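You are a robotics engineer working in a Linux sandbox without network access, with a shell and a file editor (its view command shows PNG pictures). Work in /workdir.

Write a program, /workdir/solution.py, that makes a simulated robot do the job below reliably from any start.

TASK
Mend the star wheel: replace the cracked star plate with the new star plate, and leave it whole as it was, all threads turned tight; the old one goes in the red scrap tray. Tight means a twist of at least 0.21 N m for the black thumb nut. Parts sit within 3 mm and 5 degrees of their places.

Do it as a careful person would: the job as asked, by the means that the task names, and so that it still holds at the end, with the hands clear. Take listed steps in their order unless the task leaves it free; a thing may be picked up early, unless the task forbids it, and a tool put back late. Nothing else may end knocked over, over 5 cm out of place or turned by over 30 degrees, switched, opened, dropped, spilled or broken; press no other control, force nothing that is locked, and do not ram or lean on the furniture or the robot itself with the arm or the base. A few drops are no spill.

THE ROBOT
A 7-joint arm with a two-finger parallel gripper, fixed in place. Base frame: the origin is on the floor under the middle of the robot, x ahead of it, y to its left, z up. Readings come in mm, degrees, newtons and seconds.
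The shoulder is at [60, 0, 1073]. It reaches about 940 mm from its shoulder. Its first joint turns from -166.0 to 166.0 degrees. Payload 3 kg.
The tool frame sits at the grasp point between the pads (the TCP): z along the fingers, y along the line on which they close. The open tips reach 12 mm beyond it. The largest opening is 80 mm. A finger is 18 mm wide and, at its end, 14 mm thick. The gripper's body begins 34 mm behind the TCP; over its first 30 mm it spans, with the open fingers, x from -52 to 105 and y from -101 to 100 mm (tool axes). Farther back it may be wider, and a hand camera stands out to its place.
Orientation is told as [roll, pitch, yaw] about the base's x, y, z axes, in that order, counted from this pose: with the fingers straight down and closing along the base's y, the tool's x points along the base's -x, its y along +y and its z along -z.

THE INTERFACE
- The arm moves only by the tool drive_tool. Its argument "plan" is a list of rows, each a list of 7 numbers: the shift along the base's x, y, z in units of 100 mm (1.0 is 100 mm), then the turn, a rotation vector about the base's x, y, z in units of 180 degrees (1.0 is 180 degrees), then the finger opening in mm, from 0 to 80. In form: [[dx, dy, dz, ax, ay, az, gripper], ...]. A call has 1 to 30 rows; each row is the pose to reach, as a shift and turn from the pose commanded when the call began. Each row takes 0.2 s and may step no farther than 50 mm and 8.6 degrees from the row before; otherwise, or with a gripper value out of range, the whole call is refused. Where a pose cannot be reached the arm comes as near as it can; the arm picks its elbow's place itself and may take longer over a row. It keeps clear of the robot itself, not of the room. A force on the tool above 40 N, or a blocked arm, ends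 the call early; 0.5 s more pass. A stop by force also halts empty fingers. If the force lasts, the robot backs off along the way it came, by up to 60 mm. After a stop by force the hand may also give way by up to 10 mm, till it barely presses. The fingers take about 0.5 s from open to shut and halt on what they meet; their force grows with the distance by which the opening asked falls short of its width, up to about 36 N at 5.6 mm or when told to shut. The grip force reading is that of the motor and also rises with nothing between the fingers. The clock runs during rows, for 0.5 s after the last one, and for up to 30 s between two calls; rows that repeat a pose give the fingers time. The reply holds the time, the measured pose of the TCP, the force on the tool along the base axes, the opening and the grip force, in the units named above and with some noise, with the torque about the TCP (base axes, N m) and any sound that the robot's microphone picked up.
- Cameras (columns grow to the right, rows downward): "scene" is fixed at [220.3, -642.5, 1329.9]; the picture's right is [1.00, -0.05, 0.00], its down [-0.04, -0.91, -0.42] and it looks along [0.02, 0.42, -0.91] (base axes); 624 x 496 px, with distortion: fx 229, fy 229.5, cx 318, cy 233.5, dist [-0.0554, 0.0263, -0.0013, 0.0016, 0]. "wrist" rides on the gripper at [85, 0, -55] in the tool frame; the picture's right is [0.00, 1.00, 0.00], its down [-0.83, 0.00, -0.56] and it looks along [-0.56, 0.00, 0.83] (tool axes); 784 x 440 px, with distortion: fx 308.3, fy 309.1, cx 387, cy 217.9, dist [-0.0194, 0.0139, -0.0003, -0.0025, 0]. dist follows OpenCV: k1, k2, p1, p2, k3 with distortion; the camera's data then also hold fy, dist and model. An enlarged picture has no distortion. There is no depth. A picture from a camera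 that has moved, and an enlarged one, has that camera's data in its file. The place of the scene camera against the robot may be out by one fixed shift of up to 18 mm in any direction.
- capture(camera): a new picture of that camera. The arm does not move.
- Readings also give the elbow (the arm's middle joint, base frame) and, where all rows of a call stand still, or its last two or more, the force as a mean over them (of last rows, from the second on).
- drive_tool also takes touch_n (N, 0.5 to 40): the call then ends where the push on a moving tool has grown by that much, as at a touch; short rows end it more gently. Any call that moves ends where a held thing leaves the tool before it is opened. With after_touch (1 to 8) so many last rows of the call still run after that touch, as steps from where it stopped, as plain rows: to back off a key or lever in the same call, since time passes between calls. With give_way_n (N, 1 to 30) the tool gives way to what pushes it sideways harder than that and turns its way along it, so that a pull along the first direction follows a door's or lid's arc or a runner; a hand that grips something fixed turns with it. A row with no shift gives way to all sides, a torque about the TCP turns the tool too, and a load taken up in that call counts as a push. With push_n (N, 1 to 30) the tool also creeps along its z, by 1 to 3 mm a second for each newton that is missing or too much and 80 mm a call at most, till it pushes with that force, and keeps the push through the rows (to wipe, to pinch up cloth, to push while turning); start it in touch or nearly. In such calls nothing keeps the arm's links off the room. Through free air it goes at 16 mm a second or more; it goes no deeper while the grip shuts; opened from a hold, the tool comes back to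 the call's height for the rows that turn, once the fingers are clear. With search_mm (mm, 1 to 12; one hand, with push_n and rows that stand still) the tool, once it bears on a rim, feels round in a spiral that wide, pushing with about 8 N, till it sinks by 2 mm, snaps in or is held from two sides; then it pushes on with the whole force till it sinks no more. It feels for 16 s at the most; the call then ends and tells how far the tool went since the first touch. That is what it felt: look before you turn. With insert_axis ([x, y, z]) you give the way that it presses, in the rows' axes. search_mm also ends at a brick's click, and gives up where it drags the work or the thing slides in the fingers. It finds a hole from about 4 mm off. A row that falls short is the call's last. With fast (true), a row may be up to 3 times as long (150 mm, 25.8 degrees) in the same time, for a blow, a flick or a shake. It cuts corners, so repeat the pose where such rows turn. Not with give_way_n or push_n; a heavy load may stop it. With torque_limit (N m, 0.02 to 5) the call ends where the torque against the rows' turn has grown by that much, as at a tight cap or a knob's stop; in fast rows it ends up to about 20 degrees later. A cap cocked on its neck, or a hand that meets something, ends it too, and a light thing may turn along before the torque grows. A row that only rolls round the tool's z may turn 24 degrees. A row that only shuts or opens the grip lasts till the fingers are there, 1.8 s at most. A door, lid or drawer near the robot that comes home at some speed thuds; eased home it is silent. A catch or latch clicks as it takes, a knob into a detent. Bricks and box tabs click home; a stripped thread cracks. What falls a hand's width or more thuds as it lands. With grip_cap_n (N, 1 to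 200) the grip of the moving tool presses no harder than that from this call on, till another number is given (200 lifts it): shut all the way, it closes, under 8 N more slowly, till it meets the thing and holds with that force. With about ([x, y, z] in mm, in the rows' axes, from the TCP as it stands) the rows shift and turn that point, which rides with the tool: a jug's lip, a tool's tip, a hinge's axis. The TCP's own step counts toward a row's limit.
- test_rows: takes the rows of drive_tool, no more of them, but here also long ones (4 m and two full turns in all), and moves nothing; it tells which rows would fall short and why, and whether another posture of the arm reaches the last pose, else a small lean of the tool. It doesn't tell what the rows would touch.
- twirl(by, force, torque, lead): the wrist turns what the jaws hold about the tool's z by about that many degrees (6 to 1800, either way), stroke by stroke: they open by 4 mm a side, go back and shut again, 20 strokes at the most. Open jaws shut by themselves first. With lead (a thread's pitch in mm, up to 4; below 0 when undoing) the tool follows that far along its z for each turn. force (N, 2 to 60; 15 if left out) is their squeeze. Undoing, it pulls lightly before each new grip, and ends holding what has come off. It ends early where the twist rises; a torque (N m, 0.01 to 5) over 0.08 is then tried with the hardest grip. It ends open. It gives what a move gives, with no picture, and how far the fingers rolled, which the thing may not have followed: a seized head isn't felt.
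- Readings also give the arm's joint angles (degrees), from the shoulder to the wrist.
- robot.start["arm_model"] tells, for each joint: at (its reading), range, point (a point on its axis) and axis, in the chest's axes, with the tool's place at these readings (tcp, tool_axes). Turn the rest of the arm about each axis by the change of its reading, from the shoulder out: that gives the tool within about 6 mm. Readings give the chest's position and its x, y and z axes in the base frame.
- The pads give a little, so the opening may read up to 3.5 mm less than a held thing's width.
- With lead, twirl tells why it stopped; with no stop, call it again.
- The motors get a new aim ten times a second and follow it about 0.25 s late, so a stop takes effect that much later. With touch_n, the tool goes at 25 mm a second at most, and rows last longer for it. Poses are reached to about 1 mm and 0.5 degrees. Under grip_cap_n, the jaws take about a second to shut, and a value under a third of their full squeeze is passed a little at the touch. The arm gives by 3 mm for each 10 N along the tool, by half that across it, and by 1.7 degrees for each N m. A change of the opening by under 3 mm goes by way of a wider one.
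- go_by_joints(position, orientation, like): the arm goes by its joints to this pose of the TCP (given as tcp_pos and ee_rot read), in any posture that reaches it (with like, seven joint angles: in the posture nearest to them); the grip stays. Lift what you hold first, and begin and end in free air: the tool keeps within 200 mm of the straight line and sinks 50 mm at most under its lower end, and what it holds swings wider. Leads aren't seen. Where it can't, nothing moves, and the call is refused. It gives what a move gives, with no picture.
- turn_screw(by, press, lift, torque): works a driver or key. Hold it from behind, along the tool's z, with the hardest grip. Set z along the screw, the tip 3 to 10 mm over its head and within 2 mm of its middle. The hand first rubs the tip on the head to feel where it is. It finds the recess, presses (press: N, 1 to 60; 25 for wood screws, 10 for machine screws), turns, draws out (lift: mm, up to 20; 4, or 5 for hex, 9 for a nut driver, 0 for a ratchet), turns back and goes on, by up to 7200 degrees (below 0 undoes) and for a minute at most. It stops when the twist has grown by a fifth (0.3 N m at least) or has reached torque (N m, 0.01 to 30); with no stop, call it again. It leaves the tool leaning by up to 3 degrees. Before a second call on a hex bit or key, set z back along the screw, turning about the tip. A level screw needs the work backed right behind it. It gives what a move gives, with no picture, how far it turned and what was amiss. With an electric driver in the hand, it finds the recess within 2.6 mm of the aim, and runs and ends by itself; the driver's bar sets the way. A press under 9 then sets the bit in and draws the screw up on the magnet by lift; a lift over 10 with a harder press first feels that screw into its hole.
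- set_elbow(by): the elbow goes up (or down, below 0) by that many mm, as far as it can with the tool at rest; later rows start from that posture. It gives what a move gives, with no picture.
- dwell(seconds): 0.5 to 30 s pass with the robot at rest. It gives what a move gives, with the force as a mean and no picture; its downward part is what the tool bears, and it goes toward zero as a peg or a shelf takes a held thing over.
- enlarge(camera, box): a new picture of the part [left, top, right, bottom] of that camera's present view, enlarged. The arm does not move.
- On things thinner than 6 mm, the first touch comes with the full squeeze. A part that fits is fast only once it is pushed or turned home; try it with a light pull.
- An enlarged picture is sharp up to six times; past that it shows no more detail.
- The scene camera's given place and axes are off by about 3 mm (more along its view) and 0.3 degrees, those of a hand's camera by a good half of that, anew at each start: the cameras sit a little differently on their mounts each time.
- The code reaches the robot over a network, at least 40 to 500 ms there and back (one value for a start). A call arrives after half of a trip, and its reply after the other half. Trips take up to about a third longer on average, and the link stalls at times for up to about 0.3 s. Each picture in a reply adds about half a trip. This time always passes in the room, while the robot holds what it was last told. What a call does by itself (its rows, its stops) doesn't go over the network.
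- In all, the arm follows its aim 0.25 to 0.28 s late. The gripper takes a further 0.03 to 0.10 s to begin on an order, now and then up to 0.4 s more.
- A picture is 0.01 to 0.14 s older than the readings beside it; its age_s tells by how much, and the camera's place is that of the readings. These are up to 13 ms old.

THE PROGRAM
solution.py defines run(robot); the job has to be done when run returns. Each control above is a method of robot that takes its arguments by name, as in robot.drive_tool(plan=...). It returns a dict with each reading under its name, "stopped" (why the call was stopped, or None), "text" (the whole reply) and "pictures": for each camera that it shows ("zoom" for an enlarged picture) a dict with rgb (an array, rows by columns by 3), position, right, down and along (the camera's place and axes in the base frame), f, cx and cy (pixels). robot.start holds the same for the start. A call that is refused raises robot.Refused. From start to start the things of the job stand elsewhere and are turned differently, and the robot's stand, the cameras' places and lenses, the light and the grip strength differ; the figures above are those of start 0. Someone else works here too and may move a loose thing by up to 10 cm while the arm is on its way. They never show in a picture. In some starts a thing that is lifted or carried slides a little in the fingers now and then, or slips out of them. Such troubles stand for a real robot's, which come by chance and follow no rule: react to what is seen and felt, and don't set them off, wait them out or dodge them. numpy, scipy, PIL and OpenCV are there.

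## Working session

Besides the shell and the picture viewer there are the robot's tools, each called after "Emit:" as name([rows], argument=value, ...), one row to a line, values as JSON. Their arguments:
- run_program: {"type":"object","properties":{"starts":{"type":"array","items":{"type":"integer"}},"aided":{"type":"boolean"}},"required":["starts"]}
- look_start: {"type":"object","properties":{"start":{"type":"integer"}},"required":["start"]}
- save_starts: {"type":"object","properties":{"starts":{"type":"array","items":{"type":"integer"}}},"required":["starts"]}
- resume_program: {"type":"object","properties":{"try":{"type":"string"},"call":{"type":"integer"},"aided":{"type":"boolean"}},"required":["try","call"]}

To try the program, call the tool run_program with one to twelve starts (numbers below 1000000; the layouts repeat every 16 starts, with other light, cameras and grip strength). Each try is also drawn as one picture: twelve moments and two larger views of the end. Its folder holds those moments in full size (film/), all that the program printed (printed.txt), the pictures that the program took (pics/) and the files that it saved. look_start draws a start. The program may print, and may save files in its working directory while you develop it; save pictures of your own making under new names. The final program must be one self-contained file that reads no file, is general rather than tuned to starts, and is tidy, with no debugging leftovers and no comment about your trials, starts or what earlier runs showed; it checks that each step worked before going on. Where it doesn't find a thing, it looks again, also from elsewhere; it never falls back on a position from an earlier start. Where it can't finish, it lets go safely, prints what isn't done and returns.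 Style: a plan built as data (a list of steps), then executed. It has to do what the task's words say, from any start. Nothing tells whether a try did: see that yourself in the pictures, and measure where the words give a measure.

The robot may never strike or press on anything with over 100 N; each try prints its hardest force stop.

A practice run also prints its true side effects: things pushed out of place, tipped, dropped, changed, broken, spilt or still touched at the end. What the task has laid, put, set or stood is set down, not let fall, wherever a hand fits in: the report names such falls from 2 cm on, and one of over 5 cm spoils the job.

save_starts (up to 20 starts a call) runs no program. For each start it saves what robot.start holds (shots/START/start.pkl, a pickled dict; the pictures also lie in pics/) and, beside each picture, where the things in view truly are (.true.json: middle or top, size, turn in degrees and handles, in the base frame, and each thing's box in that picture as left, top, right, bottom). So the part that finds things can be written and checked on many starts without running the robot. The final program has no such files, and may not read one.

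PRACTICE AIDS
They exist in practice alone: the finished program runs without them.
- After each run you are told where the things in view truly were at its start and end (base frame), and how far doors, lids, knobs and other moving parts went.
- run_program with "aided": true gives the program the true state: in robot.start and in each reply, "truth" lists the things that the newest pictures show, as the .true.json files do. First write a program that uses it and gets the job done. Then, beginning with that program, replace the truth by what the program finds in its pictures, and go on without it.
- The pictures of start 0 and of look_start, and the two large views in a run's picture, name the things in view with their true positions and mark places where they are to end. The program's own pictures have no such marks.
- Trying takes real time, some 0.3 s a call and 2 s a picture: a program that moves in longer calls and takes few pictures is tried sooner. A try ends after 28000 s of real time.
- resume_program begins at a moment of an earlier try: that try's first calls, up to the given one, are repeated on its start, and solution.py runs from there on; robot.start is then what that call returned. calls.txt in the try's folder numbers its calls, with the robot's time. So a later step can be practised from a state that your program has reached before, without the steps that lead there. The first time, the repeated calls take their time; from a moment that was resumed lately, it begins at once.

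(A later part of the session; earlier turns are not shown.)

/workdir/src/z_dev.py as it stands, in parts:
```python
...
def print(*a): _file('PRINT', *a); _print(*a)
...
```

```bash
cd /workdir; head -c 29000 src/c_job.py
```

```text
# ---------------------------------------------------------------- the parts

PITCH = 1.25          # of the studs' thread
STUD_TIPS = 9.0       # heights over the white plate's top face, when it is in its place
BENCH = -96.0
TRAVEL = 70.0
OVERVIEW = 190.0
TIGHT = 0.32          # N m; the task asks for 0.21 at least
TRIES = 6


def is_dark(face, ground):
    return face.sum() < 0.6 * ground.sum()


def is_green(face, ground):
    return face[1] > 1.25 * max(face[0], face[2])


def is_pale(face, ground):
    return not is_dark(face, ground) and face.max() < 1.7 * face.min() and not is_green(face, ground)


def is_red(face, ground):
    return face[0] > 1.5 * max(face[1], face[2])


@dataclass(frozen=True, eq=False)
class Kind:
    shape: Shape
    height: float         # from its foot to its top face
    coloured: object      # tells from the colours of its face and of the ground round it whether it can be this
    room: float = 0.0     # radius of bare bench that it needs
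    grips: tuple = ()     # poses of the hand in the part's frame
    opening: float = 0.0  # of the fingers, to reach over it
    width: float = 0.0    # that the fingers read when they hold it


def round_grips(depth):
    return tuple(level(-depth * UP, yaw) for yaw in range(0, 360, 30))


NUT = Kind(NUT_HEAD, 16, is_dark, 30, round_grips(1.5), 44, 27)
SPACER = Kind(TUBE, 40, is_pale, 30, round_grips(7), 36, 17.6)
# One finger goes into the middle hole and one into a pocket.
WHITE = Kind(WHITE_PLATE, 10, is_pale, 100,
             tuple(level(37 * heading(a) + 4 * UP, a + s) for a in range(30, 360, 60) for s in (-90, 90)), 59, 48)
# The hub fills the green plate's middle hole, so the fingers take the neck of a tooth between two studs.
GREEN = Kind(GREEN_PLATE, 10, is_green, 100,
             tuple(level(66 * heading(a) + 3 * UP, a + 180) for a in (60, 180, 300)), 46, 34)
TRAY = Kind(TRAY_RIM, 28, is_red)
TRAY_FLOOR = 4.0
STAND = 18.0          # height of the new plate's stand


@dataclass(eq=False)
class Part:
    kind: Kind
    seat: Pose = None     # its place in the wheel, in the wheel's frame
    pose: Pose = None     # where it was last seen or put
    berth: object = None  # the spot on the bench that is kept for it


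def bill_of_parts():
    parts = {"white plate": Part(WHITE, Pose()), "cracked plate": Part(GREEN, Pose(-50 * UP)),
             "new plate": Part(GREEN, Pose(-50 * UP)), "tray": Part(TRAY)}
    for number, stud in enumerate(STUDS, 1):
        parts[f"nut {number}"] = Part(NUT, Pose(stud + 16 * UP))
        parts[f"spacer {number}"] = Part(SPACER, Pose(stud - 10 * UP))
    return parts


def recognise(view, kind, guess, slack, reaches=(6, 4, 3, 2, 2)):
    """The share of the part's edges that lie on edges near guess (0 if the colour is wrong), and its pose."""
    shape = kind.shape
    guesses = [guess, guess * level((0, 0, 0), 60)] if shape.period == 120 else [guess]
    pose, share, _ = max((fit([view], shape, g, slack, reaches) for g in guesses), key=lambda found: found[1])
    ring = (shape.radius * 1.2 + 10) * heading(np.arange(0, 360, 10)) - kind.height * UP
    face, ground = view.colour(pose.apply(shape.face)), view.colour(pose.apply(ring))
    in_view = view.shows(view.project(pose.apply(shape.points))).mean()
    return (share if in_view > 0.4 and kind.coloured(face, ground) else 0.0), pose


def wheel_in(view, centre, reach, heights, step):
    """Poses that the view offers for the whole wheel: a white plate with three dark nuts on it."""
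    for z in heights:
        for _, guess in match(view, WHITE_PLATE, at_height(centre, z), reach, step, 2):
            pose, share, _ = fit([view], WHITE_PLATE, guess, [15, 15, 30, 0, 0, 5], (4, 3, 2, 2, 2))
            turns = [pose, pose * level((0, 0, 0), 60)]
            face = view.colour(pose.apply(WHITE_PLATE.face))
            nuts = [np.max([view.colour(p.apply(NUT_HEAD.face + stud + 16 * UP)) for stud in STUDS], 0) for p in turns]
            darker = int(np.argmin(np.sum(nuts, 1)))
            if share > 0.55 and is_pale(face, face) and is_dark(nuts[darker], face):
                yield turns[darker]


def bare_bench(view, centre, half=380.0, step=4.0):
    """A grid round centre at the bench's height, and how far each cell is from anything but bare bench."""
    span = np.arange(-half, half + 1, step)
    grid = centre + np.stack(np.meshgrid(span, span, [0.0]), -1)[:, :, 0]
    pixels = view.project(grid)
    shown = view.shows(pixels)
    image = cv2.GaussianBlur(np.log(view.sample(pixels) + 12), (0, 0), 0.8)
    slope = np.hypot(cv2.Sobel(image, cv2.CV_32F, 1, 0), cv2.Sobel(image, cv2.CV_32F, 0, 1)).max(2) / 8
    hue = image - image.mean(2, keepdims=True)
    near = shown & (np.abs(apart(grid, centre) - 140) < 20)
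    plain = shown & (slope < 0.035) & (np.abs(hue - np.median(hue[near], 0)).max(2) < 0.06)
    count, patches = cv2.connectedComponents(plain.astype(np.uint8), connectivity=4)
    bench = patches == 1 + np.bincount(patches[near], minlength=count + 1)[1:].argmax()
    return grid, step * cv2.distanceTransform(np.pad(bench, 1).astype(np.uint8), cv2.DIST_L2, 5)[1:-1, 1:-1]


# ---------------------------------------------------------------- the job

class Job:
    def __init__(self, robot):
        self.robot = robot
        self.arm = Arm(robot)
        self.parts = bill_of_parts()
        self.wheel = None     # the white plate's seat, with x along the stud that points away from the robot
        self.held = None      # the part in the fingers
        self.in_hand = None   # its pose in the hand's frame

    def height(self, over_wheel):
        return self.wheel.p[2] + over_wheel

    def travel(self, hand):
        self.arm.travel(hand, self.height(TRAVEL))

    def within_reach(self, p):
        out = at_height(p - self.arm.shoulder, 0)
        return p + out * (np.clip(np.linalg.norm(out), 340, 765) / np.linalg.norm(out) - 1)

    # ------------------------------------------------------------ finding things

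    def look(self, at, over_wheel=TRAVEL):
        """A picture with that point well in view."""
        z = self.height(over_wheel)
        back = 0.47 * (z + self.arm.mount.p[2] - at[2]) + self.arm.mount.p[0]
        self.travel(level(self.within_reach(at_height(at, z) - back * heading(self.wheel.yaw)), self.wheel.yaw))
        return self.view()

    def view(self):
        if self.held is None:
            return self.arm.view()
        rim = self.held.kind.shape.radius * heading(np.arange(0, 360, 20))
        return self.arm.view(hidden=[self.in_hand.apply(np.vstack([rim, rim - self.held.kind.height * UP]))])

    def sightings_of_wheel(self):
        """Rough poses of the wheel, from both cameras, first as the arm stands and then with it swung aside."""
        arm, home = self.arm, self.arm.pose
        heights = sorted(range(580, 1100, 30), key=lambda z: abs(z - 820))
        for turn in (0, -35, 35, -70, 70):
            aside = Pose(arm.shoulder, about_z(turn)) * Pose(-arm.shoulder) * home
            arm.travel(aside, home.p[2])
            for view in (View(self.robot.capture(camera="scene")["pictures"]["scene"]), arm.view()):
                yield from wheel_in(view, arm.shoulder + [250, 0, 0], 850, heights, 5.0)

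    def survey(self):
        """Find the wheel, and measure it and the hand camera's mount from several sides."""
        arm = self.arm
        for rough in self.sightings_of_wheel():
            outward = bearing(rough.p - arm.shoulder)
            self.wheel = level(rough.p, outward)
            view = self.look(rough.p, OVERVIEW)
            close = next(wheel_in(view, rough.p, 100, rough.p[2] + np.array([0, 20, -20, 40, -40]), 3.0), None)
            if close:
                break
        else:
            raise Trouble("the wheel is nowhere to be seen")
        self.wheel = level(close.p, outward + wrap(close.yaw - outward, 120))
        views = [view]
        for place, yaw, pitch in CALIBRATION:
            self.travel(self.wheel * Pose(place, about_z(yaw) * about_y(pitch)))
            views.append(arm.view())
        for reaches in ((12, 8, 5, 3), (3, 2, 2)):
            self.wheel, share, arm.mount = fit(views, WHITE_PLATE, self.wheel, [5, 5, 5, 0, 0, 3], reaches, arm.mount)
        if share < 0.55:
            raise Trouble("the views of the wheel do not agree")
        for name, part in self.parts.items():
            if name not in ("new plate", "tray"):
                part.pose = self.wheel * part.seat

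    def resting_heights(self, part):
        """The heights that the part's top may have, the likeliest first."""
        grounds = {TRAY: [0], GREEN: [STAND, 0, TRAY_FLOOR]}.get(part.kind, [0, TRAY_FLOOR])
        return [self.height(BENCH) + ground + part.kind.height for ground in grounds]

    def taken(self, part, pose):
        """Whether another part is known to be there."""
        return any(other is not part and other is not self.held and other.pose and other.kind is not TRAY
                   and apart(other.pose.p, pose.p) < 0.9 * min(other.kind.shape.radius, part.kind.shape.radius)
                   and abs(other.pose.p[2] - pose.p[2]) < 30 for other in self.parts.values())

    def confirm(self, view, part, guess):
        """The part's pose, if the view shows it close to guess."""
        lean = 2 if part.kind.shape.period == 120 else 0
        slack = [4, 4, 3 if lean else 0, lean, lean, 3 if part.kind.shape.period else 0]
        share, pose = recognise(view, part.kind, guess, slack)
        return pose if share > (0.7 if part.kind is TRAY else 0.55) else None

    def candidates(self, view, part, centre, reach):
        """Poses within reach of centre where the view seems to show the part, the best first."""
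        shape, found = part.kind.shape, []
        for z in self.resting_heights(part):
            for _, guess in match(view, shape, at_height(centre, z), reach, 4.0 if shape.period else 2.0, 8):
                share, pose = recognise(view, part.kind, guess, [4, 4, 0, 0, 0, 3 if shape.period else 0])
                if share > 0.5 and not self.taken(part, pose):
                    found.append((share, pose))
        return [pose for _, pose in sorted(found, key=lambda item: -item[0])[:3]]

    def find(self, part):
        """Look where the part should be, then round there, then over the whole bench."""
        centre = self.wheel.p if part.pose is None else part.pose.p
        places = sorted((self.wheel.apply([u, v, BENCH]) for u in (-150, 20) for v in range(-420, 421, 210)),
                        key=lambda place: apart(place, centre))
        looks = [(place, OVERVIEW, 330) for place in places]
        if part.pose:
            view = self.look(centre)
            if pose := self.confirm(view, part, part.pose):
                part.pose = pose
                return
            looks.insert(0, (at_height(centre, self.height(BENCH)), OVERVIEW, 200))
        for place, over_wheel, reach in looks:
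            for guess in self.candidates(self.look(place, over_wheel), part, place, reach):
                view = self.look(guess.p)
                for again in self.candidates(view, part, guess.p, 45)[:1]:
                    if pose := self.confirm(view, part, again):
                        part.pose = pose
                        return
        raise Trouble("it is nowhere to be seen")

    def locate(self, name):
        self.find(self.parts[name])

    def choose_berth(self, part, seen):
        """Keep a bare spot of the bench for the part, close to the wheel and on the robot's side of it."""
        grid, free = seen
        for other in self.parts.values():
            if other is not part and other.berth is not None:
                free = np.minimum(free, apart(grid, other.berth) - other.kind.room)
        out = apart(grid, self.arm.shoulder)
        from_wheel = apart(grid, self.wheel.p)
        cost = from_wheel + 20 * np.maximum(0, part.kind.room + 8 - free)
        usable = (out > 330) & (out < 730) & (from_wheel > 150) & (self.wheel.inv().apply(grid)[..., 0] < -60)
        cost[~usable | (free < part.kind.room - 8)] = np.inf
        if not np.isfinite(cost.min()):
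            raise Trouble("the bench has no room for it")
        part.berth = grid[np.unravel_index(cost.argmin(), cost.shape)]

    def plan_berths(self, part):
        """Look over the bench for a spot for the part; the white plate has first choice."""
        view = self.look(self.wheel.apply([-110, 0, BENCH]), OVERVIEW)
        seen = bare_bench(view, at_height(self.wheel.p, self.height(BENCH)))
        white = self.parts["white plate"]
        if white.berth is None and part is not white:
            self.choose_berth(white, seen)
        self.choose_berth(part, seen)

    # ------------------------------------------------------------ handling things

    def is_seated(self, part, pose, above=3.0):
        if part.seat is None:
            return False
        off = self.wheel.inv().apply(pose.p) - part.seat.p
        return apart(off, 0) < 3 and -3 < off[2] < above

    def clearance(self, hand, part, opening):
        """How far the hand in that pose stays from the things round it."""
        outline = [(x, s * y, z) for s in (-1, 1) for x, y, z in
                   [(x, opening / 2 + y, -12) for x in (-9, 9) for y in (0, 14)] +
                   [(x, y, 34) for x in (-35, 35) for y in (0, 35, 70, 102)] + [(-70, 20, 34), (-105, 20, 34)]]
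        points = hand.apply(outline)
        posts = [(other.pose.p, other.kind.shape.radius) for other in self.parts.values()
                 if other is not part and other.pose and other.kind is not TRAY]
        posts += [(p, 3) for p in self.parts["tray"].pose.apply(TRAY_RIM.points)]
        posts += [(self.wheel.apply(stud + STUD_TIPS * UP), 4) for stud in STUDS] + [(self.wheel.p - 60 * UP, 92)]
        return min(np.maximum(apart(points, top) - radius, points[:, 2] - top[2]).min() for top, radius in posts)

    def handiest(self, hands, part):
        """Of these poses of the hand, one that is clear of things and faces away from the robot."""
        return min(hands, key=lambda hand: abs(wrap(hand.yaw - self.wheel.yaw))
                   + 30 * max(0, 8 - self.clearance(hand, part, part.kind.opening))
                   + 5 * max(0, apart(hand.p, self.arm.shoulder) - 780))

    def hand_for(self, place, turns):
        """The hand's pose that brings the held part to that place, turned by one of the turns."""
        return self.handiest([place * level((0, 0, 0), turn) * self.in_hand.inv() for turn in turns], self.held)

    def reach_over(self, part):
        """Bring the open fingers round the part."""
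        arm, kind = self.arm, part.kind
        self.find(part)
        if kind.shape.period is None:
            part.pose = level(part.pose.p, self.wheel.yaw)
            if self.is_seated(part, part.pose):
                part.pose = Pose(at_height(self.wheel.apply(part.seat.p), part.pose.p[2]), part.pose.R)
        hand = self.handiest([part.pose * grip for grip in kind.grips], part)
        arm.opening = float(kind.opening)
        self.travel(hand.raised(40))
        if not self.confirm(self.view(), part, part.pose):
            raise Trouble("it is no longer there")
        arm.settle(hand.raised(18))
        if not arm.feel(hand, 2.5) and arm.pose.p[2] > hand.p[2] + 2.5:
            raise Trouble("the fingers met something")

    def take_hold(self, part):
        arm = self.arm
        if abs(arm.width - part.kind.width) > 3.5:
            raise Trouble(f"the fingers shut to {arm.width:.1f} mm")
        arm.least_width = part.kind.width - 6
        self.held, self.in_hand = part, arm.pose.inv() * part.pose
        if part.kind.shape.period is None:
            self.in_hand = Pose(self.in_hand.p * [1, 0, 1])

    def unscrew(self, nut):
        for _ in range(5):
            self.arm.twirl(-1800, force=30, torque=1.0)
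            if self.arm.opening == 0:
                nut.pose = self.arm.pose.raised(1.5)
                return
        raise Trouble("it does not come off")

    def pick(self, part):
        """Take the part and lift it clear."""
        arm = self.arm
        self.reach_over(part)
        on_studs = self.is_seated(part, part.pose, above=60)
        if on_studs and part.kind is NUT:
            self.unscrew(part)
        else:
            arm.grip(0)
        self.take_hold(part)
        lift = self.height(STUD_TIPS) + part.kind.height - part.pose.p[2] if on_studs else 0
        if not arm.feel(arm.pose.raised(max(lift, 0) + 12), 4, touch=10):
            raise Trouble("it catches on something")
        arm.rise(self.height(TRAVEL))
        self.regard()

    def regard(self):
        """See how the held part sits in the fingers; it may have slid."""
        view, shape = self.arm.view(hand=Pose()), self.held.kind.shape
        slack = [3, 2, 3, 2, 8, 3] if shape.period else [2, 0.5, 2, 0.5, 5, 0]
        pose, share, _ = fit([view], shape, self.in_hand, slack, (5, 3, 2, 2))
        if share < 0.7:
            starts = [Pose([0, 0, z], about_y(lean)) * self.in_hand for z in range(-10, 7, 2) for lean in range(-24, 25, 4)]
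            pose, share, _ = max((fit([view], shape, s, slack, (5, 3, 2, 2)) for s in starts), key=lambda found: found[1])
        if share < 0.45:
            raise Trouble("it sits oddly in the fingers")
        self.in_hand = pose

    def carry(self, place, turns):
        """Bring the held part over the place. Gives the hand's pose that puts it there."""
        hand = self.hand_for(place, turns)
        self.travel(hand.raised(self.height(TRAVEL) - hand.p[2]))
        self.regard()
        return self.hand_for(place, turns)

    def touch_down(self, hand):
        """Lower the held part till it rests, which should be with the hand in that pose."""
        arm = self.arm
        for _ in range(3):
            if arm.pose.p[2] > hand.p[2] + 6 and not arm.feel(hand.raised(5), 3, touch=6):
                continue
            if arm.feel(hand.raised(-5), 0.8, touch=3):
                raise Trouble("nothing bears it where it should rest")
            if arm.pose.p[2] < hand.p[2] + 2:
                return
        if arm.pose.p[2] > hand.p[2] + 3:
            raise Trouble(f"it rests {arm.pose.p[2] - hand.p[2]:.1f} mm too high")

    def let_go(self, opening):
        arm = self.arm
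        if self.held:
            self.held.pose, self.held = arm.pose * self.in_hand, None
        arm.grip(opening)
        arm.feel(arm.pose.raised(25), 5, touch=10)
        arm.rise(self.height(TRAVEL))

    def set_down(self, place, turns):
        part = self.held
        hand = self.carry(place, turns)
        self.travel(hand.raised(35))
        self.regard()
        hand = self.hand_for(place, turns)
        self.arm.settle(hand.raised(15))
        self.touch_down(hand)
        self.let_go(part.kind.opening)
        part.pose = level(at_height(part.pose.p, place.p[2]), part.pose.yaw)

    def park(self, part):
        self.set_down(level(part.berth + part.kind.height * UP, self.wheel.yaw), range(0, 360, 30))

    def put_in_tray(self, part):
        tray = self.parts["tray"]
        self.find(tray)
        place = at_height(tray.pose.p, self.height(BENCH) + TRAY_FLOOR + part.kind.height)
        self.set_down(level(place, self.wheel.yaw), range(0, 360, 30))

    def put_on_studs(self, part):
        """Thread the held part onto the studs and lower it to its seat; a nut is then run down."""
        arm, kind = self.arm, part.kind
        seat, turns = self.wheel * part.seat, range(0, 360, kind.shape.period or 30)
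        slide = self.height(STUD_TIPS) + kind.height - seat.p[2]
        hand = self.carry(seat, turns)
        arm.settle(hand.raised(slide + 8))
        self.regard()
        hand = self.hand_for(seat, turns)
        if kind is NUT:
            arm.settle(hand.raised(slide + 3))
            self.touch_down(hand.raised(slide - 2))
            return self.screw_on(part)
        for offset in [np.zeros(3), *1.3 * heading(np.arange(0, 360, 60)), *2.6 * heading(np.arange(0, 360, 30))]:
            aim = Pose(hand.p + offset, hand.R)
            arm.settle(aim.raised(slide + 3))
            if arm.feel(aim.raised(slide - 6), 1.0, touch=4):
                break
        else:
            raise Trouble("it does not go onto the studs")
        self.touch_down(Pose(at_height(arm.pose.p, hand.p[2]), arm.pose.R))
        self.let_go(kind.opening)
        part.pose = seat

    def screw_on(self, nut):
        arm = self.arm
        self.held, nut.pose = None, self.wheel * nut.seat
        for _ in range(4):
            arm.twirl(1800, force=20, torque=TIGHT)
            if arm.stopped:
                break
        self.let_go(NUT.opening)

    def recover(self):
        """Get the hand clear; what it still holds goes onto the bench."""
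        arm, part = self.arm, self.held
        if part and arm.width > part.kind.width - 6:
            arm.feel(arm.pose.raised(max(0.0, self.height(TRAVEL) - arm.pose.p[2])), 4, touch=15)
            self.plan_berths(part)
            self.park(part)
        else:
            self.let_go(max(arm.width, 44))

    # ------------------------------------------------------------ the steps

    def lay_aside(self, name):
        part = self.parts[name]
        self.plan_berths(part)
        self.pick(part)
        self.park(part)

    def scrap(self, name):
        self.pick(self.parts[name])
        self.put_in_tray(self.parts[name])

    def mount(self, name):
        part = self.parts[name]
        self.pick(part)
        part.berth = None
        self.put_on_studs(part)

    def tighten(self, name):
        """Turn the nut on in small steps till the wrist reads the twist."""
        arm, nut = self.arm, self.parts[name]
        self.reach_over(nut)
        arm.grip(0)
        for _ in range(25):
            arm.line(arm.pose * level((0, 0, 0), -1.5), 1)
            if arm.torque[2] > TIGHT:
                break
        twist = arm.torque[2]
        self.let_go(NUT.opening)
        if twist <= TIGHT:
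            raise Trouble("it is not tight")
        print(f"{name} is tight: {twist:.2f} N m")

    def stand_clear(self):
        self.look(self.wheel.apply([-60, 0, 0]), OVERVIEW)

    def do(self, step, *names):
        for _ in range(TRIES):
            try:
                return step(self, *names)
            except Trouble as trouble:
                print(f"{step.__name__} {' '.join(names)}: {trouble}")
                if self.wheel:
                    self.recover()
        raise Trouble("gave up")


# Poses of the hand in the wheel's frame (place, yaw, pitch) from which the camera is calibrated.
CALIBRATION = [((0, 0, 110), 180, 0), ((0, 0, 110), 90, 0), ((-40, 0, 135), 0, -25), ((-20, 70, 110), 0, 0),
               ((0, 0, 75), 0, 0)]

NUTS = ["nut 1", "nut 2", "nut 3"]
SPACERS = ["spacer 1", "spacer 2", "spacer 3"]
PLAN = [
    (Job.survey,),
    (Job.locate, "tray"),
    (Job.locate, "new plate"),
    *[(Job.lay_aside, name) for name in NUTS + ["white plate"] + SPACERS],
    (Job.scrap, "cracked plate"),
    *[(Job.mount, name) for name in ["new plate"] + SPACERS + ["white plate"] + NUTS],
    *[(Job.tighten, name) for name in NUTS],
    (Job.stand_clear,),
]


def run(robot):
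    job = Job(robot)
    for number, step in enumerate(PLAN):
        try:
            job.do(*step)
        except (Trouble, robot.Refused) as trouble:
            print(f"Stopped ({trouble}). Not done:", "; ".join(" ".join([s[0].__name__, *s[1:]]) for s in PLAN[number:]))
            return
    print("The wheel is mended.")
```

```bash
cd /workdir; tail -c +29001 src/c_job.py
```

```text
(no output)
```

```bash
cd /workdir; ls runs; cat tmp/sec.sh; cat tmp/dev.py; ls runs/016_start4; grep -n "PRINT" runs/016_start*/log.txt | cut -c1-200 | grep -v "is tight"
```

```text
002_start1
003_start13
004_start1
005_start1
006_start1
007_start1
008_start13
008_start2
008_start7
009_start1
010_start1
011_start13
011_start8
012_start1
013_start1
014_start0
014_start13
014_start14
015_start0
015_start1
015_start13
015_start14
016_start10
016_start11
016_start12
016_start15
016_start2
016_start3
016_start4
016_start5
016_start6
016_start7
016_start8
016_start9
#!/bin/sh
# sec.sh run "step"
awk -v s="== $2" '/^== /{p=(index($0,s)==1)} p' runs/$1/log.txt | cut -c1-${3:-190}
import sys, json, glob, pickle
exec(''.join(open('/workdir/src/'+f).read() for f in ('a_vision.py','b_arm.py','c_job.py')))
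def loadpic(path):
    path=path.replace('.png','')
    c=json.load(open(path+'.json')); c['rgb']=cv2.imread(path+'.png')[:,:,::-1].copy(); return c
def draw(view,items,sc=2,gain=1.0):
    im=cv2.resize(np.clip(view.rgb*gain,0,255).astype(np.uint8),None,fx=sc,fy=sc,interpolation=cv2.INTER_CUBIC)
    u=cv2.resize(view.usable,None,fx=sc,fy=sc,interpolation=cv2.INTER_NEAREST); im[u==0]=im[u==0]*0.7+np.array([0,0,60])
    for shape,pose in items:
        p,_=shape.edges(pose.inv().apply(view.pose.p))
        for q in (view.project(pose.apply(p))+0.5)*sc-0.5:
            cv2.circle(im,tuple(np.round(q*16).astype(int).tolist()),12,(255,0,255),-1,cv2.LINE_AA,4)
    return im[:,:,::-1]
def ps(p): return f"{np.round(p.p,2)} yaw {p.yaw:.2f} tilt {p.tilt:.2f}"
np.set_printoptions(suppress=True,linewidth=200)
FLIP=Rot.from_matrix(np.diag([-1.,1,-1]))
NOM=Pose([0,0,0],FLIP)*Pose([85,0,-55],Rot.from_matrix(np.array([[0,1,0],[-0.8269,0,-0.5623],[-0.5623,0,0.8269]]).T))
def fing(T,w):
    out=[]
    for s in (-1,1):
        out.append(T.apply([[x,s*(w/2+y),-z] for x in (-10,10) for y in (-1,15.5) for z in (-9,13)]))
        out.append(T.apply([[x,s*(w/2+y),-z] for x,y,z in [(a,b,-3) for a in (-10.5,10.5) for b in (8,17)]+[(a,b,-40) for a in (-13,13) for b in (4,29)]]))
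    return out
def wview(path,w,off=(1.38,1.3,-0.2),inhand=False):
    pic=loadpic(path); c=View.given_pose(pic); c=Pose(c.p-np.array(off),c.R); H=c*NOM.inv()
    if inhand: H=Pose()
    return View(pic,H,NOM,fing(H,w))
def crop(im,view,p,sc,r=70):
    q=(view.project(np.array([p]))[0]*sc).astype(int); r=r*sc
    im=cv2.copyMakeBorder(im,r,r,r,r,cv2.BORDER_CONSTANT); return im[q[1]:q[1]+2*r,q[0]:q[0]+2*r]
calls.txt
film
film.png
log.txt
pics
printed.txt
solution.py
runs/016_start10/log.txt:21:PRINT locate tray: it is nowhere to be seen
runs/016_start10/log.txt:136:PRINT scrap cracked plate: the hand met something
runs/016_start10/log.txt:137:PRINT Stopped (the bench has no room for it). Not done: scrap cracked plate; mount new plate; mount spacer 1; mount spacer 2; mount spacer 3; mount white plate; mount nut 
runs/016_start11/log.txt:77:PRINT lay_aside white plate: it slipped out of the fingers
runs/016_start11/log.txt:78:PRINT lay_aside white plate: the bench has no room for it
runs/016_start11/log.txt:79:PRINT lay_aside white plate: the bench has no room for it
runs/016_start11/log.txt:80:PRINT lay_aside white plate: the bench has no room for it
runs/016_start11/log.txt:81:PRINT lay_aside white plate: the bench has no room for it
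runs/016_start11/log.txt:82:PRINT lay_aside white plate: the bench has no room for it
runs/016_start11/log.txt:83:PRINT Stopped (gave up). Not done: lay_aside white plate; lay_aside spacer 1; lay_aside spacer 2; lay_aside spacer 3; scrap cracked plate; mount new plate; mount spacer 1; 
runs/016_start12/log.txt:120:PRINT scrap cracked plate: it is nowhere to be seen
runs/016_start12/log.txt:133:PRINT scrap cracked plate: it is nowhere to be seen
runs/016_start12/log.txt:146:PRINT scrap cracked plate: it is nowhere to be seen
runs/016_start12/log.txt:159:PRINT scrap cracked plate: it is nowhere to be seen
runs/016_start12/log.txt:172:PRINT scrap cracked plate: it is nowhere to be seen
runs/016_start12/log.txt:185:PRINT scrap cracked plate: it is nowhere to be seen
runs/016_start12/log.txt:186:PRINT Stopped (gave up). Not done: scrap cracked plate; mount new plate; mount spacer 1; mount spacer 2; mount spacer 3; mount white plate; mount nut 1; mount nut 2; mount
runs/016_start15/log.txt:131:PRINT scrap cracked plate: it is nowhere to be seen
runs/016_start15/log.txt:132:PRINT Stopped (the bench has no room for it). Not done: scrap cracked plate; mount new plate; mount spacer 1; mount spacer 2; mount spacer 3; mount white plate; mount nut 
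runs/016_start2/log.txt:225:PRINT The wheel is mended.
runs/016_start3/log.txt:72:PRINT lay_aside white plate: it slipped out of the fingers
runs/016_start3/log.txt:73:PRINT lay_aside white plate: the bench has no room for it
runs/016_start3/log.txt:74:PRINT lay_aside white plate: the bench has no room for it
runs/016_start3/log.txt:75:PRINT lay_aside white plate: the bench has no room for it
runs/016_start3/log.txt:76:PRINT lay_aside white plate: the bench has no room for it
runs/016_start3/log.txt:77:PRINT lay_aside white plate: the bench has no room for it
runs/016_start3/log.txt:78:PRINT Stopped (gave up). Not done: lay_aside white plate; lay_aside spacer 1; lay_aside spacer 2; lay_aside spacer 3; scrap cracked plate; mount new plate; mount spacer 1; m
runs/016_start4/log.txt:237:PRINT tighten nut 2: it is not tight
runs/016_start4/log.txt:265:PRINT tighten nut 2: it is not tight
runs/016_start4/log.txt:293:PRINT tighten nut 2: it is not tight
runs/016_start4/log.txt:321:PRINT tighten nut 2: it is not tight
runs/016_start4/log.txt:349:PRINT tighten nut 2: it is not tight
runs/016_start4/log.txt:377:PRINT tighten nut 2: it is not tight
runs/016_start4/log.txt:378:PRINT Stopped (gave up). Not done: tighten nut 2; tighten nut 3; stand_clear
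runs/016_start5/log.txt:229:PRINT The wheel is mended.
runs/016_start6/log.txt:207:PRINT mount nut 3: it is no longer there
runs/016_start6/log.txt:244:PRINT The wheel is mended.
runs/016_start7/log.txt:23:PRINT locate tray: it is nowhere to be seen
runs/016_start7/log.txt:24:PRINT Stopped (80.2 is not a number from 0 to 80). Not done: locate tray; locate new plate; lay_aside nut 1; lay_aside nut 2; lay_aside nut 3; lay_aside white plate; lay_asi
runs/016_start8/log.txt:131:PRINT mount new plate: it slipped out of the fingers
runs/016_start8/log.txt:256:PRINT The wheel is mended.
runs/016_start9/log.txt:228:PRINT The wheel is mended.
```

```bash
cd /workdir; tmp/sec.sh 016_start4 "mount nut 2" 260; tmp/sec.sh 016_start4 "mount nut 1" 260; tmp/sec.sh 016_start4 "tighten nut 2" 200 | head -32; echo; grep -n "40 N\|above" runs/016_start9/log.txt | cut -c1-260
```

```text
== mount nut 2
  [401 1189s] confirm nut 2 OK 0.90 [-125.5  -82.6  -80. ] r[ 0.   0.  29.9] off [-0.6  0.2  0. ]
  [404 1193s] confirm nut 2 OK 0.79 [-124.7  -82.7  -80. ] r[0. 0. 0.] off [0.6 0.5 0. ]
  [407 1198s] hold nut 2 w 27.2 [ 0.1 -0.   1.5] r[0. 0. 0.]
  [410 1201s] regard [ 0.3 -0.6  1.7] r[-0.   0.1  0. ] share 0.79/0.79 was [ 0.1 -0.   1.5] r[0. 0. 0.] w 27.2
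  [412 1203s] regard [ 0.7 -0.6  1.3] r[ 0.  -0.6 -0. ] share 0.66/0.72 was [ 0.3 -0.6  1.7] r[-0.   0.1  0. ] w 27.2
  [414 1207s] regard [ 0.7 -0.7  1.2] r[-0.   4.9 -0. ] share 0.67/0.72 was [ 0.7 -0.6  1.3] r[ 0.  -0.6 -0. ] w 27.2
  [419 1214s] drive_tool at [-18.9  32.1  21.2] r[ 0.2 -4.9 -0.1] F [0.5, -0.2, 0.2] T [-0.06, 0.0, -0.03] w 27.2  stopped in row 9: TOUCH 
  [419 1214s] down: dz -0.6 part at [-18.3  31.4  22.4] r[ 0.2  0.  -0.1]
  [420 1276s] twirl at [-18.4  32.1  16.1] r[   4.3   -2.6 -110.4] F [0.0, 0.1, 0.6] T [0.03, 0.0, 0.02] w 43.1 1010.0  
  [421 1325s] twirl at [-21.5  38.5  14.8] r[ -4.6  -1.7 156.3] F [1.1, -5.0, 0.5] T [-0.01, -0.02, -0.06] w 37.3 420.0 the force on the tool passed its limit at 40 N (the readings are from after the stop) 
  [424 1330s] done; cpu 3.1 new[0, 1, -49] spacer[38, -1, -9] spacer[-18, 31, -9] white[0, -1, 1] nut[36, -1, 17] nut[-20, 33, 34]tilt1 nut[-160, -145, -79] cracked[-11, -269, -81] tray[-8, -270, -67] leaflet[327, 218, 170]
== mount nut 1
  [372 982s] confirm nut 1 OK 0.96 [-150.    -6.1  -80. ] r[ 0.   0.  -0.1] off [-0.7  0.   0. ]
  [375 985s] confirm nut 1 OK 0.77 [-149.6   -6.9  -80. ] r[0. 0. 0.] off [ 0.9 -0.3  0. ]
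  [378 990s] hold nut 1 w 27.0 [ 0.1 -0.   1.8] r[0. 0. 0.]
  [381 994s] regard [ 0.6 -0.6  1.7] r[-0.1 -0.6  0. ] share 0.69/0.81 was [ 0.1 -0.   1.8] r[0. 0. 0.] w 27.0
  [383 998s] regard [ 0.2 -0.5  1.8] r[-0.1  4.   0. ] share 0.70/0.79 was [ 0.6 -0.6  1.7] r[-0.1 -0.6  0. ] w 27.0
  [388 1005s] regard [ 0.9 -0.7  1.1] r[-0.1  4.7  0. ] share 0.68/0.71 was [ 0.2 -0.5  1.8] r[-0.1  4.   0. ] w 27.0
  [393 1012s] drive_tool at [36.  -0.6 21.3] r[ 0.1 -4.7 -0.3] F [0.9, -0.7, -0.3] T [-0.07, 0.04, -0.03] w 27.0  stopped in row 9: TOUCH 
  [393 1012s] down: dz -0.5 part at [36.7 -1.3 22.5] r[-0.  -0.  -0.3]
  [394 1075s] twirl at [38.3 -0.8 16.8] r[   4.2   -3.  -101.5] F [0.2, 0.0, -0.1] T [-0.02, -0.02, 0.01] w 43.0 1000.0  
  [395 1136s] twirl at [37.4  0.4 17.4] r[   4.1   -3.1 -102.3] F [-0.2, -1.0, -0.1] T [0.0, -0.02, -0.02] w 80.1 720.0  
  [396 1181s] twirl at [36.8 -1.  16.7] r[ -4.3  -0.5 146.8] F [0.1, 0.5, -0.3] T [-0.03, 0.05, -0.02] w 42.0 208.0 the twist at the wrist rose to the torque asked for 
  [399 1185s] done; cpu 6.3 new[0, 1, -49] spacer[37, 0, -9] white[0, 1, 1] nut[38, 1, 34]tilt4 nut[-125, -83, -79] nut[-160, -145, -79] cracked[-11, -269, -81] tray[-8, -270, -67] leaflet[327, 218, 170]
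== tighten nut 2
  [470 1529s] confirm nut 2 OK 0.71 [-17.4  30.9  16. ] r[0. 0. 0.] off [ 1.6 -0.   0. ]
  [473 1531s] confirm nut 2 OK 0.77 [-16.6  31.   16. ] r[0. 0. 0.] off [2.1 0.7 0. ]
  [477 1537s] twist 44.2 -0.03
  [478 1538s] twist 43.0 0.03
  [479 1538s] twist 41.4 -0.02
  [480 1539s] twist 39.7 0.04
  [481 1540s] twist 38.2 -0.01
  [482 1541s] twist 36.9 0.03
  [483 1542s] twist 35.1 -0.05
  [484 1542s] twist 34.1 -0.01
  [485 1543s] twist 32.3 -0.02
  [486 1544s] twist 30.8 -0.07
  [487 1545s] twist 29.3 -0.01
  [488 1546s] twist 27.7 0.05
  [489 1547s] twist 26.2 0.01
  [490 1548s] twist 24.9 0.01
  [491 1548s] twist 23.4 0.0
  [492 1549s] twist 21.7 0.01
  [493 1550s] twist 20.2 0.0
  [494 1551s] twist 18.9 -0.01
  [495 1552s] twist 17.4 0.01
  [496 1553s] twist 15.9 0.0
  [497 1553s] twist 14.2 0.03
  [498 1554s] twist 12.7 -0.02
  [499 1555s] twist 11.5 0.04
  [500 1556s] twist 10.0 0.01
  [501 1557s] twist 8.2 -0.06
PRINT tighten nut 2: it is not tight
  [508 1566s] confirm nut 2 OK 0.73 [-17.2  31.1  16. ] r[0. 0. 0.] off [1.6 0.3 0. ]
  [511 1568s] confirm nut 2 OK 0.80 [-17.2  31.5  16. ] r[0. 0. 0.] off [1.3 0.5 0. ]
  [518 1577s] twist 44.4 0.01

104:  [236 832s] drive_tool at [-67.    0.2 -46.9] r[-0.1  0.9 -0. ] F [0.8, 0.0, 0.4] T [-0.06, 0.03, -0.04] w 34.4  stopped in row 1: the force on the tool passed its limit at 40 N (the readings are from after the stop) 
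209:PRINT nut 1 is tight: 0.40 N m
```

```bash
cd /workdir; tmp/sec.sh 016_start3 "lay_aside white" 260; tmp/sec.sh 016_start11 "lay_aside white" 260;  tmp/sec.sh 016_start8 "mount new" 260; tmp/sec.sh 016_start6 "mount nut 3" 260
```

```text
== lay_aside white plate
  [121 625s] berth white plate [-155.  111.  -96.]
  [123 627s] confirm white plate OK 0.92 [-0.4 -0.3  1. ] r[0.5 0.3 0.1] off [-0.1 -0.5  1. ]
  [126 630s] confirm white plate OK 0.89 [ 0.1 -0.5  0.4] r[0.5 0.1 0. ] off [ 0.5  0.3 -0.6]
  [129 635s] hold white plate w 48.3 [ -0.2 -37.5  -3.8] r[-0.1  0.1 -0.4]
  [132 638s] regard [  0.3 -38.5  -4.1] r[-0.2 -0.   0.5] share 0.80/0.80 was [ -0.2 -37.5  -3.8] r[-0.1  0.1 -0.4] w 48.3
  [134 640s] regard [  0.3 -38.4 -10.5] r[1.6 0.1 0.5] share 0.35/0.78 was [  0.3 -38.5  -4.1] r[-0.2 -0.   0.5] w 48.1
  [136 646s] drive_tool at [-153.7  150.4  -40.8] r[-1.6 -0.3 -1. ] F [-0.1, 0.4, -0.4] T [-0.03, -0.01, -0.02] w 0.1  stopped in row 6: the held thing left the tool 
PRINT lay_aside white plate: it slipped out of the fingers
PRINT lay_aside white plate: the bench has no room for it
PRINT lay_aside white plate: the bench has no room for it
PRINT lay_aside white plate: the bench has no room for it
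PRINT lay_aside white plate: the bench has no room for it
PRINT lay_aside white plate: the bench has no room for it
PRINT Stopped (gave up). Not done: lay_aside white plate; lay_aside spacer 1; lay_aside spacer 2; lay_aside spacer 3; scrap cracked plate; mount new plate; mount spacer 1; mount spacer 2; mount spacer 3; mount white plate; mount nut 1; mount nut 2; mount nut 3
== lay_aside white plate
  [137 663s] berth white plate [-147.  147.  -96.]
  [139 665s] confirm white plate OK 0.91 [ 0.1 -1.   0. ] r[ 0.5 -0.1  0.1] off [ 0.8 -0.7  0. ]
  [142 668s] confirm white plate OK 0.93 [-0.4 -1.1 -1. ] r[ 0.5 -0.   0.1] off [-0.3 -0.3 -1.1]
  [148 676s] hold white plate w 48.4 [  0.  -37.1  -3.6] r[-0.1 -0.3  0. ]
  [151 679s] regard [ -0.1 -38.4  -4.2] r[-0.2 -0.3  0. ] share 0.81/0.81 was [  0.  -37.1  -3.6] r[-0.1 -0.3  0. ] w 48.4
  [152 682s] drive_tool at [-148.7  184.4   72.5] r[-0.  -0.2 -0. ] F [-0.5, 0.0, 0.2] T [0.0, 0.02, 0.04] w 0.0  stopped in row 7: the held thing left the tool 
PRINT lay_aside white plate: it slipped out of the fingers
PRINT lay_aside white plate: the bench has no room for it
PRINT lay_aside white plate: the bench has no room for it
PRINT lay_aside white plate: the bench has no room for it
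PRINT lay_aside white plate: the bench has no room for it
PRINT lay_aside white plate: the bench has no room for it
PRINT Stopped (gave up). Not done: lay_aside white plate; lay_aside spacer 1; lay_aside spacer 2; lay_aside spacer 3; scrap cracked plate; mount new plate; mount spacer 1; mount spacer 2; mount spacer 3; mount white plate; mount nut 1; mount nut 2; mount nut 3
== mount new plate
  [272 829s] confirm new plate OK 0.95 [ 15.9 270.2 -68.8] r[ 0.1 -0.1 12. ] off [-0.3 -0.1  0.1]
  [275 832s] confirm new plate OK 0.93 [ 15.7 270.4 -67.8] r[ 0.1  0.1 11.9] off [-0.4  0.   1. ]
  [281 839s] hold new plate w 34.1 [65.7  0.1 -2.4] r[ 0.2 -0.2  0.1]
PRINT mount new plate: it slipped out of the fingers
  [287 848s] confirm new plate NO 0.00 [ 14.5 269.8  68.4] r[ 1.4 -0.5 13. ] off [-0.1 -0.8  0.3]
  [289 850s] candidates new plate ['[ 10.8 285.6 -68. ] r[ 0.   0.  12.5]']
  [291 852s] candidates new plate ['[ 11.1 285.1 -68. ] r[ 0.   0.  12.5]']
  [291 852s] confirm new plate OK 0.96 [ 11.5 285.2 -68.8] r[ 0.1 -0.1 12.5] off [ 0.3  0.4 -0.8]
  [294 856s] confirm new plate OK 0.94 [ 11.5 285.6 -67.9] r[ 0.1  0.  12.5] off [-0.3  0.3  0.9]
  [300 864s] hold new plate w 33.8 [65.6 -0.3 -1.9] r[ 0.  -0.2  0.1]
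  [303 867s] regard [68.  -0.1 -1.1] r[-0.1  0.1 -0.4] share 0.67/0.89 was [65.6 -0.3 -1.9] r[ 0.  -0.2  0.1] w 33.8
  [305 872s] regard [68.4  0.2 -6.8] r[0.1 4.2 0. ] share 0.49/0.90 was [68.  -0.1 -1.1] r[-0.1  0.1 -0.4] w 34.0
  [310 879s] regard [68.4  0.2 -6.9] r[0.  4.3 0. ] share 0.94/0.94 was [68.4  0.2 -6.8] r[0.1 4.2 0. ] w 34.0
  [314 889s] drive_tool at [-68.3  -0.5 -48.1] r[ 0.  -4.3  0.1] F [-0.8, 0.0, -1.0] T [0.0, 0.03, 0.0] w 34.0  stopped in row 10: TOUCH 
  [314 889s] down: dz 0.2 part at [  0.4  -0.3 -49.8] r[ 0.  -0.   0.1]
  [317 894s] done; cpu 6.4 new[0, -1, 26] spacer[-161, -145, -57] white[-147, 146, -87] nut[-150, -9, -81] nut[-123, -83, -81] nut[-190, -66, -81] cracked[-7, -270, -83] tray[-5, -270, -69] leaflet[295, 208, 169]
== mount nut 3
  [470 1527s] confirm nut 3 OK 0.71 [-190.8  -64.3  -80. ] r[0. 0. 0.] off [-1.4  0.1  0. ]
  [473 1530s] confirm nut 3 NO 0.00 [-190.8  -64.3  -80. ] r[ 0.  0. -0.] off [0. 0. 0.]
PRINT mount nut 3: it is no longer there
  [478 1537s] confirm nut 3 NO 0.00 [-190.8  -64.3  -80. ] r[ 0.  0. -0.] off [0. 0. 0.]
  [480 1539s] candidates nut 3 ['[-225.4  -27.1  -80. ] r[  0.   0. -45.]', '[-226.8  -27.5  -76. ] r[  0.   0. -45.]', '[ -92.1 -179.8  -80. ] r[  0.   0. -45.]']
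  [482 1542s] candidates nut 3 ['[-225.4  -28.   -80. ] r[  0.   0. -45.]', '[-227.   -27.9  -76. ] r[  0.   0. -45.]']
  [482 1542s] confirm nut 3 OK 0.69 [-225.4  -28.   -80. ] r[  0.   0. -45.] off [ 0. -0.  0.]
  [485 1545s] confirm nut 3 OK 0.80 [-225.4  -28.5  -80. ] r[ 0.  0. -0.] off [ 0.3 -0.3  0. ]
  [488 1551s] hold nut 3 w 26.9 [ 0.1 -0.   1.7] r[0. 0. 0.]
  [491 1555s] regard [ 1.  -0.7  1.1] r[ 0. -1. -0.] share 0.62/0.75 was [ 0.1 -0.   1.7] r[0. 0. 0.] w 26.9
  [493 1559s] regard [ 1.3 -0.6  0.9] r[ 0.1 -1.  -0. ] share 0.74/0.74 was [ 1.  -0.7  1.1] r[ 0. -1. -0.] w 26.9
  [498 1565s] regard [ 1.3 -0.6  0.9] r[ 0.2 -0.9 -0. ] share 0.75/0.75 was [ 1.3 -0.6  0.9] r[ 0.1 -1.  -0. ] w 26.9
  [500 1568s] drive_tool at [-19.6 -32.3  22. ] r[-0.3  1.1 -0.1] F [1.7, 1.1, -1.3] T [0.19, 0.23, 0.02] w 26.7  stopped in row 7: TOUCH 
  [500 1568s] down: dz -0.1 part at [-18.4 -32.9  22.9] r[-0.1  0.2 -0.1]
  [501 1630s] twirl at [-18.1 -32.3  20. ] r[  -1.3    1.  -111.2] F [0.0, 0.6, 0.4] T [0.0, 0.03, -0.01] w 42.1 1010.0  
  [502 1693s] twirl at [-18.7 -32.9  17. ] r[  -0.5    0.8 -111.9] F [-0.3, -0.3, -0.3] T [-0.04, 0.03, 0.0] w 41.6 900.0  
  [503 1727s] twirl at [-17.9 -32.4  16.2] r[  0.9   1.2 -19. ] F [0.7, -0.3, -0.1] T [0.01, 0.01, -0.02] w 41.7 134.0 the twist at the wrist rose to the torque asked for 
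  [506 1732s] done; cpu 2.8 new[0, 0, -52] spacer[36, 0, -12] white[-1, 0, -2] nut[37, 0, 14] nut[-18, 32, 14] nut[-19, -32, 32]tilt1 cracked[5, -270, -84] tray[-4, -270, -70] leaflet[276, 108, 168]
```

```bash
cd /workdir; cat > tmp/slides.py <<'E'
import re,glob,sys
import numpy as np
for f in sorted(glob.glob('/workdir/runs/'+sys.argv[1]+'/log.txt')):
    step=''
    for l in open(f):
        if l.startswith('=='): step=l.strip()
        if 'regard' in l:
            v=[np.array(x.split(),float) for x in re.findall(r'\[([-\d. e]+)\]',l)]
            v=[x for x in v if len(x)==3]
            if np.abs(v[0]-v[2]).max()>2.0 or np.abs(v[1]-v[3]).max()>(6.5 if 'nut' in step else 3): print(f.split('/')[-2],step,l.strip()[:150])
        if 'left the tool' in l or 'slipped' in l: print(f.split('/')[-2],step,l.strip()[:150])
E
python3 tmp/slides.py '01[456]*'; sed -n 1,400p runs/016_start8/calls.txt | sed -n 280,290p | cut -c1-400
```

```text
015_start0 == lay_aside spacer 1 [155 656s] regard [-2.7 -0.1  9.5] r[-0.1 -2.9 -0. ] share 0.68/0.83 was [ 1.2 -0.1  7.4] r[-0.1  0.7  0. ] w 17.7
015_start0 == lay_aside spacer 1 [158 660s] regard [ 0.6 -0.3  7.8] r[ 0.1  0.4 -0. ] share 0.85/0.85 was [-2.7 -0.1  9.5] r[-0.1 -2.9 -0. ] w 17.7
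015_start0 == mount new plate [269 794s] regard [67.9 -0.2 -3.5] r[  1.    0.8 119.6] share 0.77/0.77 was [65.8 -0.3 -3.1] r[  0.2   0.2 119.9] w 34.4
015_start14 == mount new plate [265 814s] regard [68.2 -0.2 -2.5] r[0.1 0.4 0.1] share 0.81/0.81 was [65.8 -0.2 -2.8] r[0.1 0.1 0.1] w 33.8
015_start14 == mount white plate [415 1017s] regard [  0.7 -38.6  -4.1] r[ 0.1 -0.2  0. ] share 0.84/0.84 was [  0.9 -36.3  -4.2] r[ 0.1 -0.2  0.1] w 48.4
016_start11 == lay_aside nut 1 [64 247s] regard [-2.  -0.1  4.1] r[-0.   1.2  0. ] share 0.69/0.70 was [0.  0.  1.5] r[0. 0. 0.] w 27.3
016_start11 == lay_aside nut 1 [67 255s] regard [ 0.3 -0.6  2.4] r[-0.  -1.2  0. ] share 0.62/0.76 was [-2.  -0.1  4.1] r[-0.   1.2  0. ] w 27.3
016_start11 == lay_aside white plate [152 682s] drive_tool at [-148.7  184.4   72.5] r[-0.  -0.2 -0. ] F [-0.5, 0.0, 0.2] T [0.0, 0.02, 0.04] w 0.0  stopped in row 7: the held thing left 
016_start11 == lay_aside white plate PRINT lay_aside white plate: it slipped out of the fingers
016_start15 == lay_aside spacer 3 [224 831s] regard [-2.9  0.1  7.2] r[-0.2 -2.1 -0. ] share 0.66/0.70 was [-0.4  0.2  6.2] r[-0.3  1.  -0. ] w 17.4
016_start15 == scrap cracked plate [248 873s] regard [67.9  1.5 -3.9] r[ 0.4 -0.3  1.1] share 0.86/0.86 was [67.1 -1.2 -3.9] r[ 0.3  0.1 -0. ] w 33.9
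016_start2 == lay_aside nut 2 [69 436s] regard [-0.3 -0.3 -0.7] r[ 0.1 -2.5 -0. ] share 0.65/0.68 was [-0.  -0.   1.5] r[0. 0. 0.] w 27.1
016_start2 == lay_aside nut 3 [99 647s] regard [-0.3 -0.3 -1.1] r[ 0.2 -2.1 -0. ] share 0.66/0.68 was [-0.   0.   1.5] r[0. 0. 0.] w 26.9
016_start3 == lay_aside nut 1 [46 215s] regard [-3.4 -0.5  4. ] r[0.1 2.  0. ] share 0.70/0.73 was [-0.  -0.   1.5] r[0. 0. 0.] w 27.2
016_start3 == lay_aside white plate [134 640s] regard [  0.3 -38.4 -10.5] r[1.6 0.1 0.5] share 0.35/0.78 was [  0.3 -38.5  -4.1] r[-0.2 -0.   0.5] w 48.1
016_start3 == lay_aside white plate [136 646s] drive_tool at [-153.7  150.4  -40.8] r[-1.6 -0.3 -1. ] F [-0.1, 0.4, -0.4] T [-0.03, -0.01, -0.02] w 0.1  stopped in row 6: the held thing 
016_start3 == lay_aside white plate PRINT lay_aside white plate: it slipped out of the fingers
016_start4 == lay_aside nut 1 [45 212s] regard [-2.3 -0.2  3.6] r[-0.1  1.8  0. ] share 0.73/0.73 was [-0.  -0.   1.5] r[0. 0. 0.] w 26.9
016_start4 == scrap cracked plate [234 782s] regard [68.4  0.2 -7.5] r[-0.1  3.2  0.6] share 0.56/0.95 was [66.8 -0.6 -2.7] r[-0.2 -0.1 -0. ] w 34.0
016_start4 == scrap cracked plate [238 788s] regard [ 68.5   0.2 -12.1] r[-0.1  6.4  0.6] share 0.37/0.97 was [68.4  0.2 -7.5] r[-0.1  3.2  0.6] w 33.7
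016_start4 == mount new plate [264 825s] regard [68.2  0.5 -2.6] r[0.  0.3 0.9] share 0.88/0.88 was [66.1 -0.1 -2.5] r[-0.  -0.1  0.1] w 34.4
016_start5 == lay_aside nut 3 [107 611s] regard [ 0.5 -0.8 -1.9] r[-0.  -1.7  0. ] share 0.54/0.68 was [0.  0.  1.5] r[0. 0. 0.] w 26.8
016_start5 == scrap cracked plate [249 814s] regard [68.1 -0.4 -6.8] r[0.2 2.7 0.6] share 0.55/0.94 was [67.8 -0.4 -3.1] r[-0.  -0.1  0.4] w 34.1
016_start5 == mount new plate [273 851s] regard [68.2 -1.4 -3.3] r[ 0.2 -0.4 -0.2] share 0.79/0.79 was [66.1 -0.7 -3.2] r[ 0.2 -0.4  0. ] w 34.2
016_start6 == mount new plate [283 894s] regard [68.6 -0.9 -3.1] r[ 0.   0.  -0.7] share 0.83/0.83 was [66.   0.6 -3.8] r[-0.2  0.  -0. ] w 33.7
016_start6 == mount white plate [398 1075s] regard [  0.7 -38.4  -4.2] r[0.  0.2 0.1] share 0.76/0.76 was [  0.1 -36.1  -3.3] r[ 0.2 -0.1  0.2] w 48.0
016_start8 == mount new plate PRINT mount new plate: it slipped out of the fingers
016_start8 == mount new plate [303 867s] regard [68.  -0.1 -1.1] r[-0.1  0.1 -0.4] share 0.67/0.89 was [65.6 -0.3 -1.9] r[ 0.  -0.2  0.1] w 33.8
016_start8 == mount new plate [305 872s] regard [68.4  0.2 -6.8] r[0.1 4.2 0. ] share 0.49/0.90 was [68.  -0.1 -1.1] r[-0.1  0.1 -0.4] w 34.0
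016_start9 == lay_aside nut 1 [43 217s] regard [-0.2 -0.  -1.7] r[-0.1 -1.8  0. ] share 0.51/0.67 was [ 0.  -0.   1.5] r[0. 0. 0.] w 27.2
016_start9 == lay_aside nut 2 [73 430s] regard [-0.1 -0.  -0.8] r[-0.3 -2.3  0. ] share 0.66/0.68 was [-0.  -0.   1.5] r[0. 0. 0.] w 27.0
016_start9 == lay_aside nut 3 [106 631s] regard [ 1.1  0.  -1.3] r[-0.1 -1.7  0. ] share 0.69/0.69 was [-0.   0.   1.5] r[0. 0. 0.] w 27.0
280 837.9 s drive_tool
281 839.3 s drive_tool
282 840.8 s drive_tool
283 842.8 s drive_tool
284 844.2 s drive_tool
285 846.0 s drive_tool
286 847.6 s drive_tool
287 847.6 s capture
288 849.7 s drive_tool
289 849.8 s capture
290 852.2 s drive_tool
```

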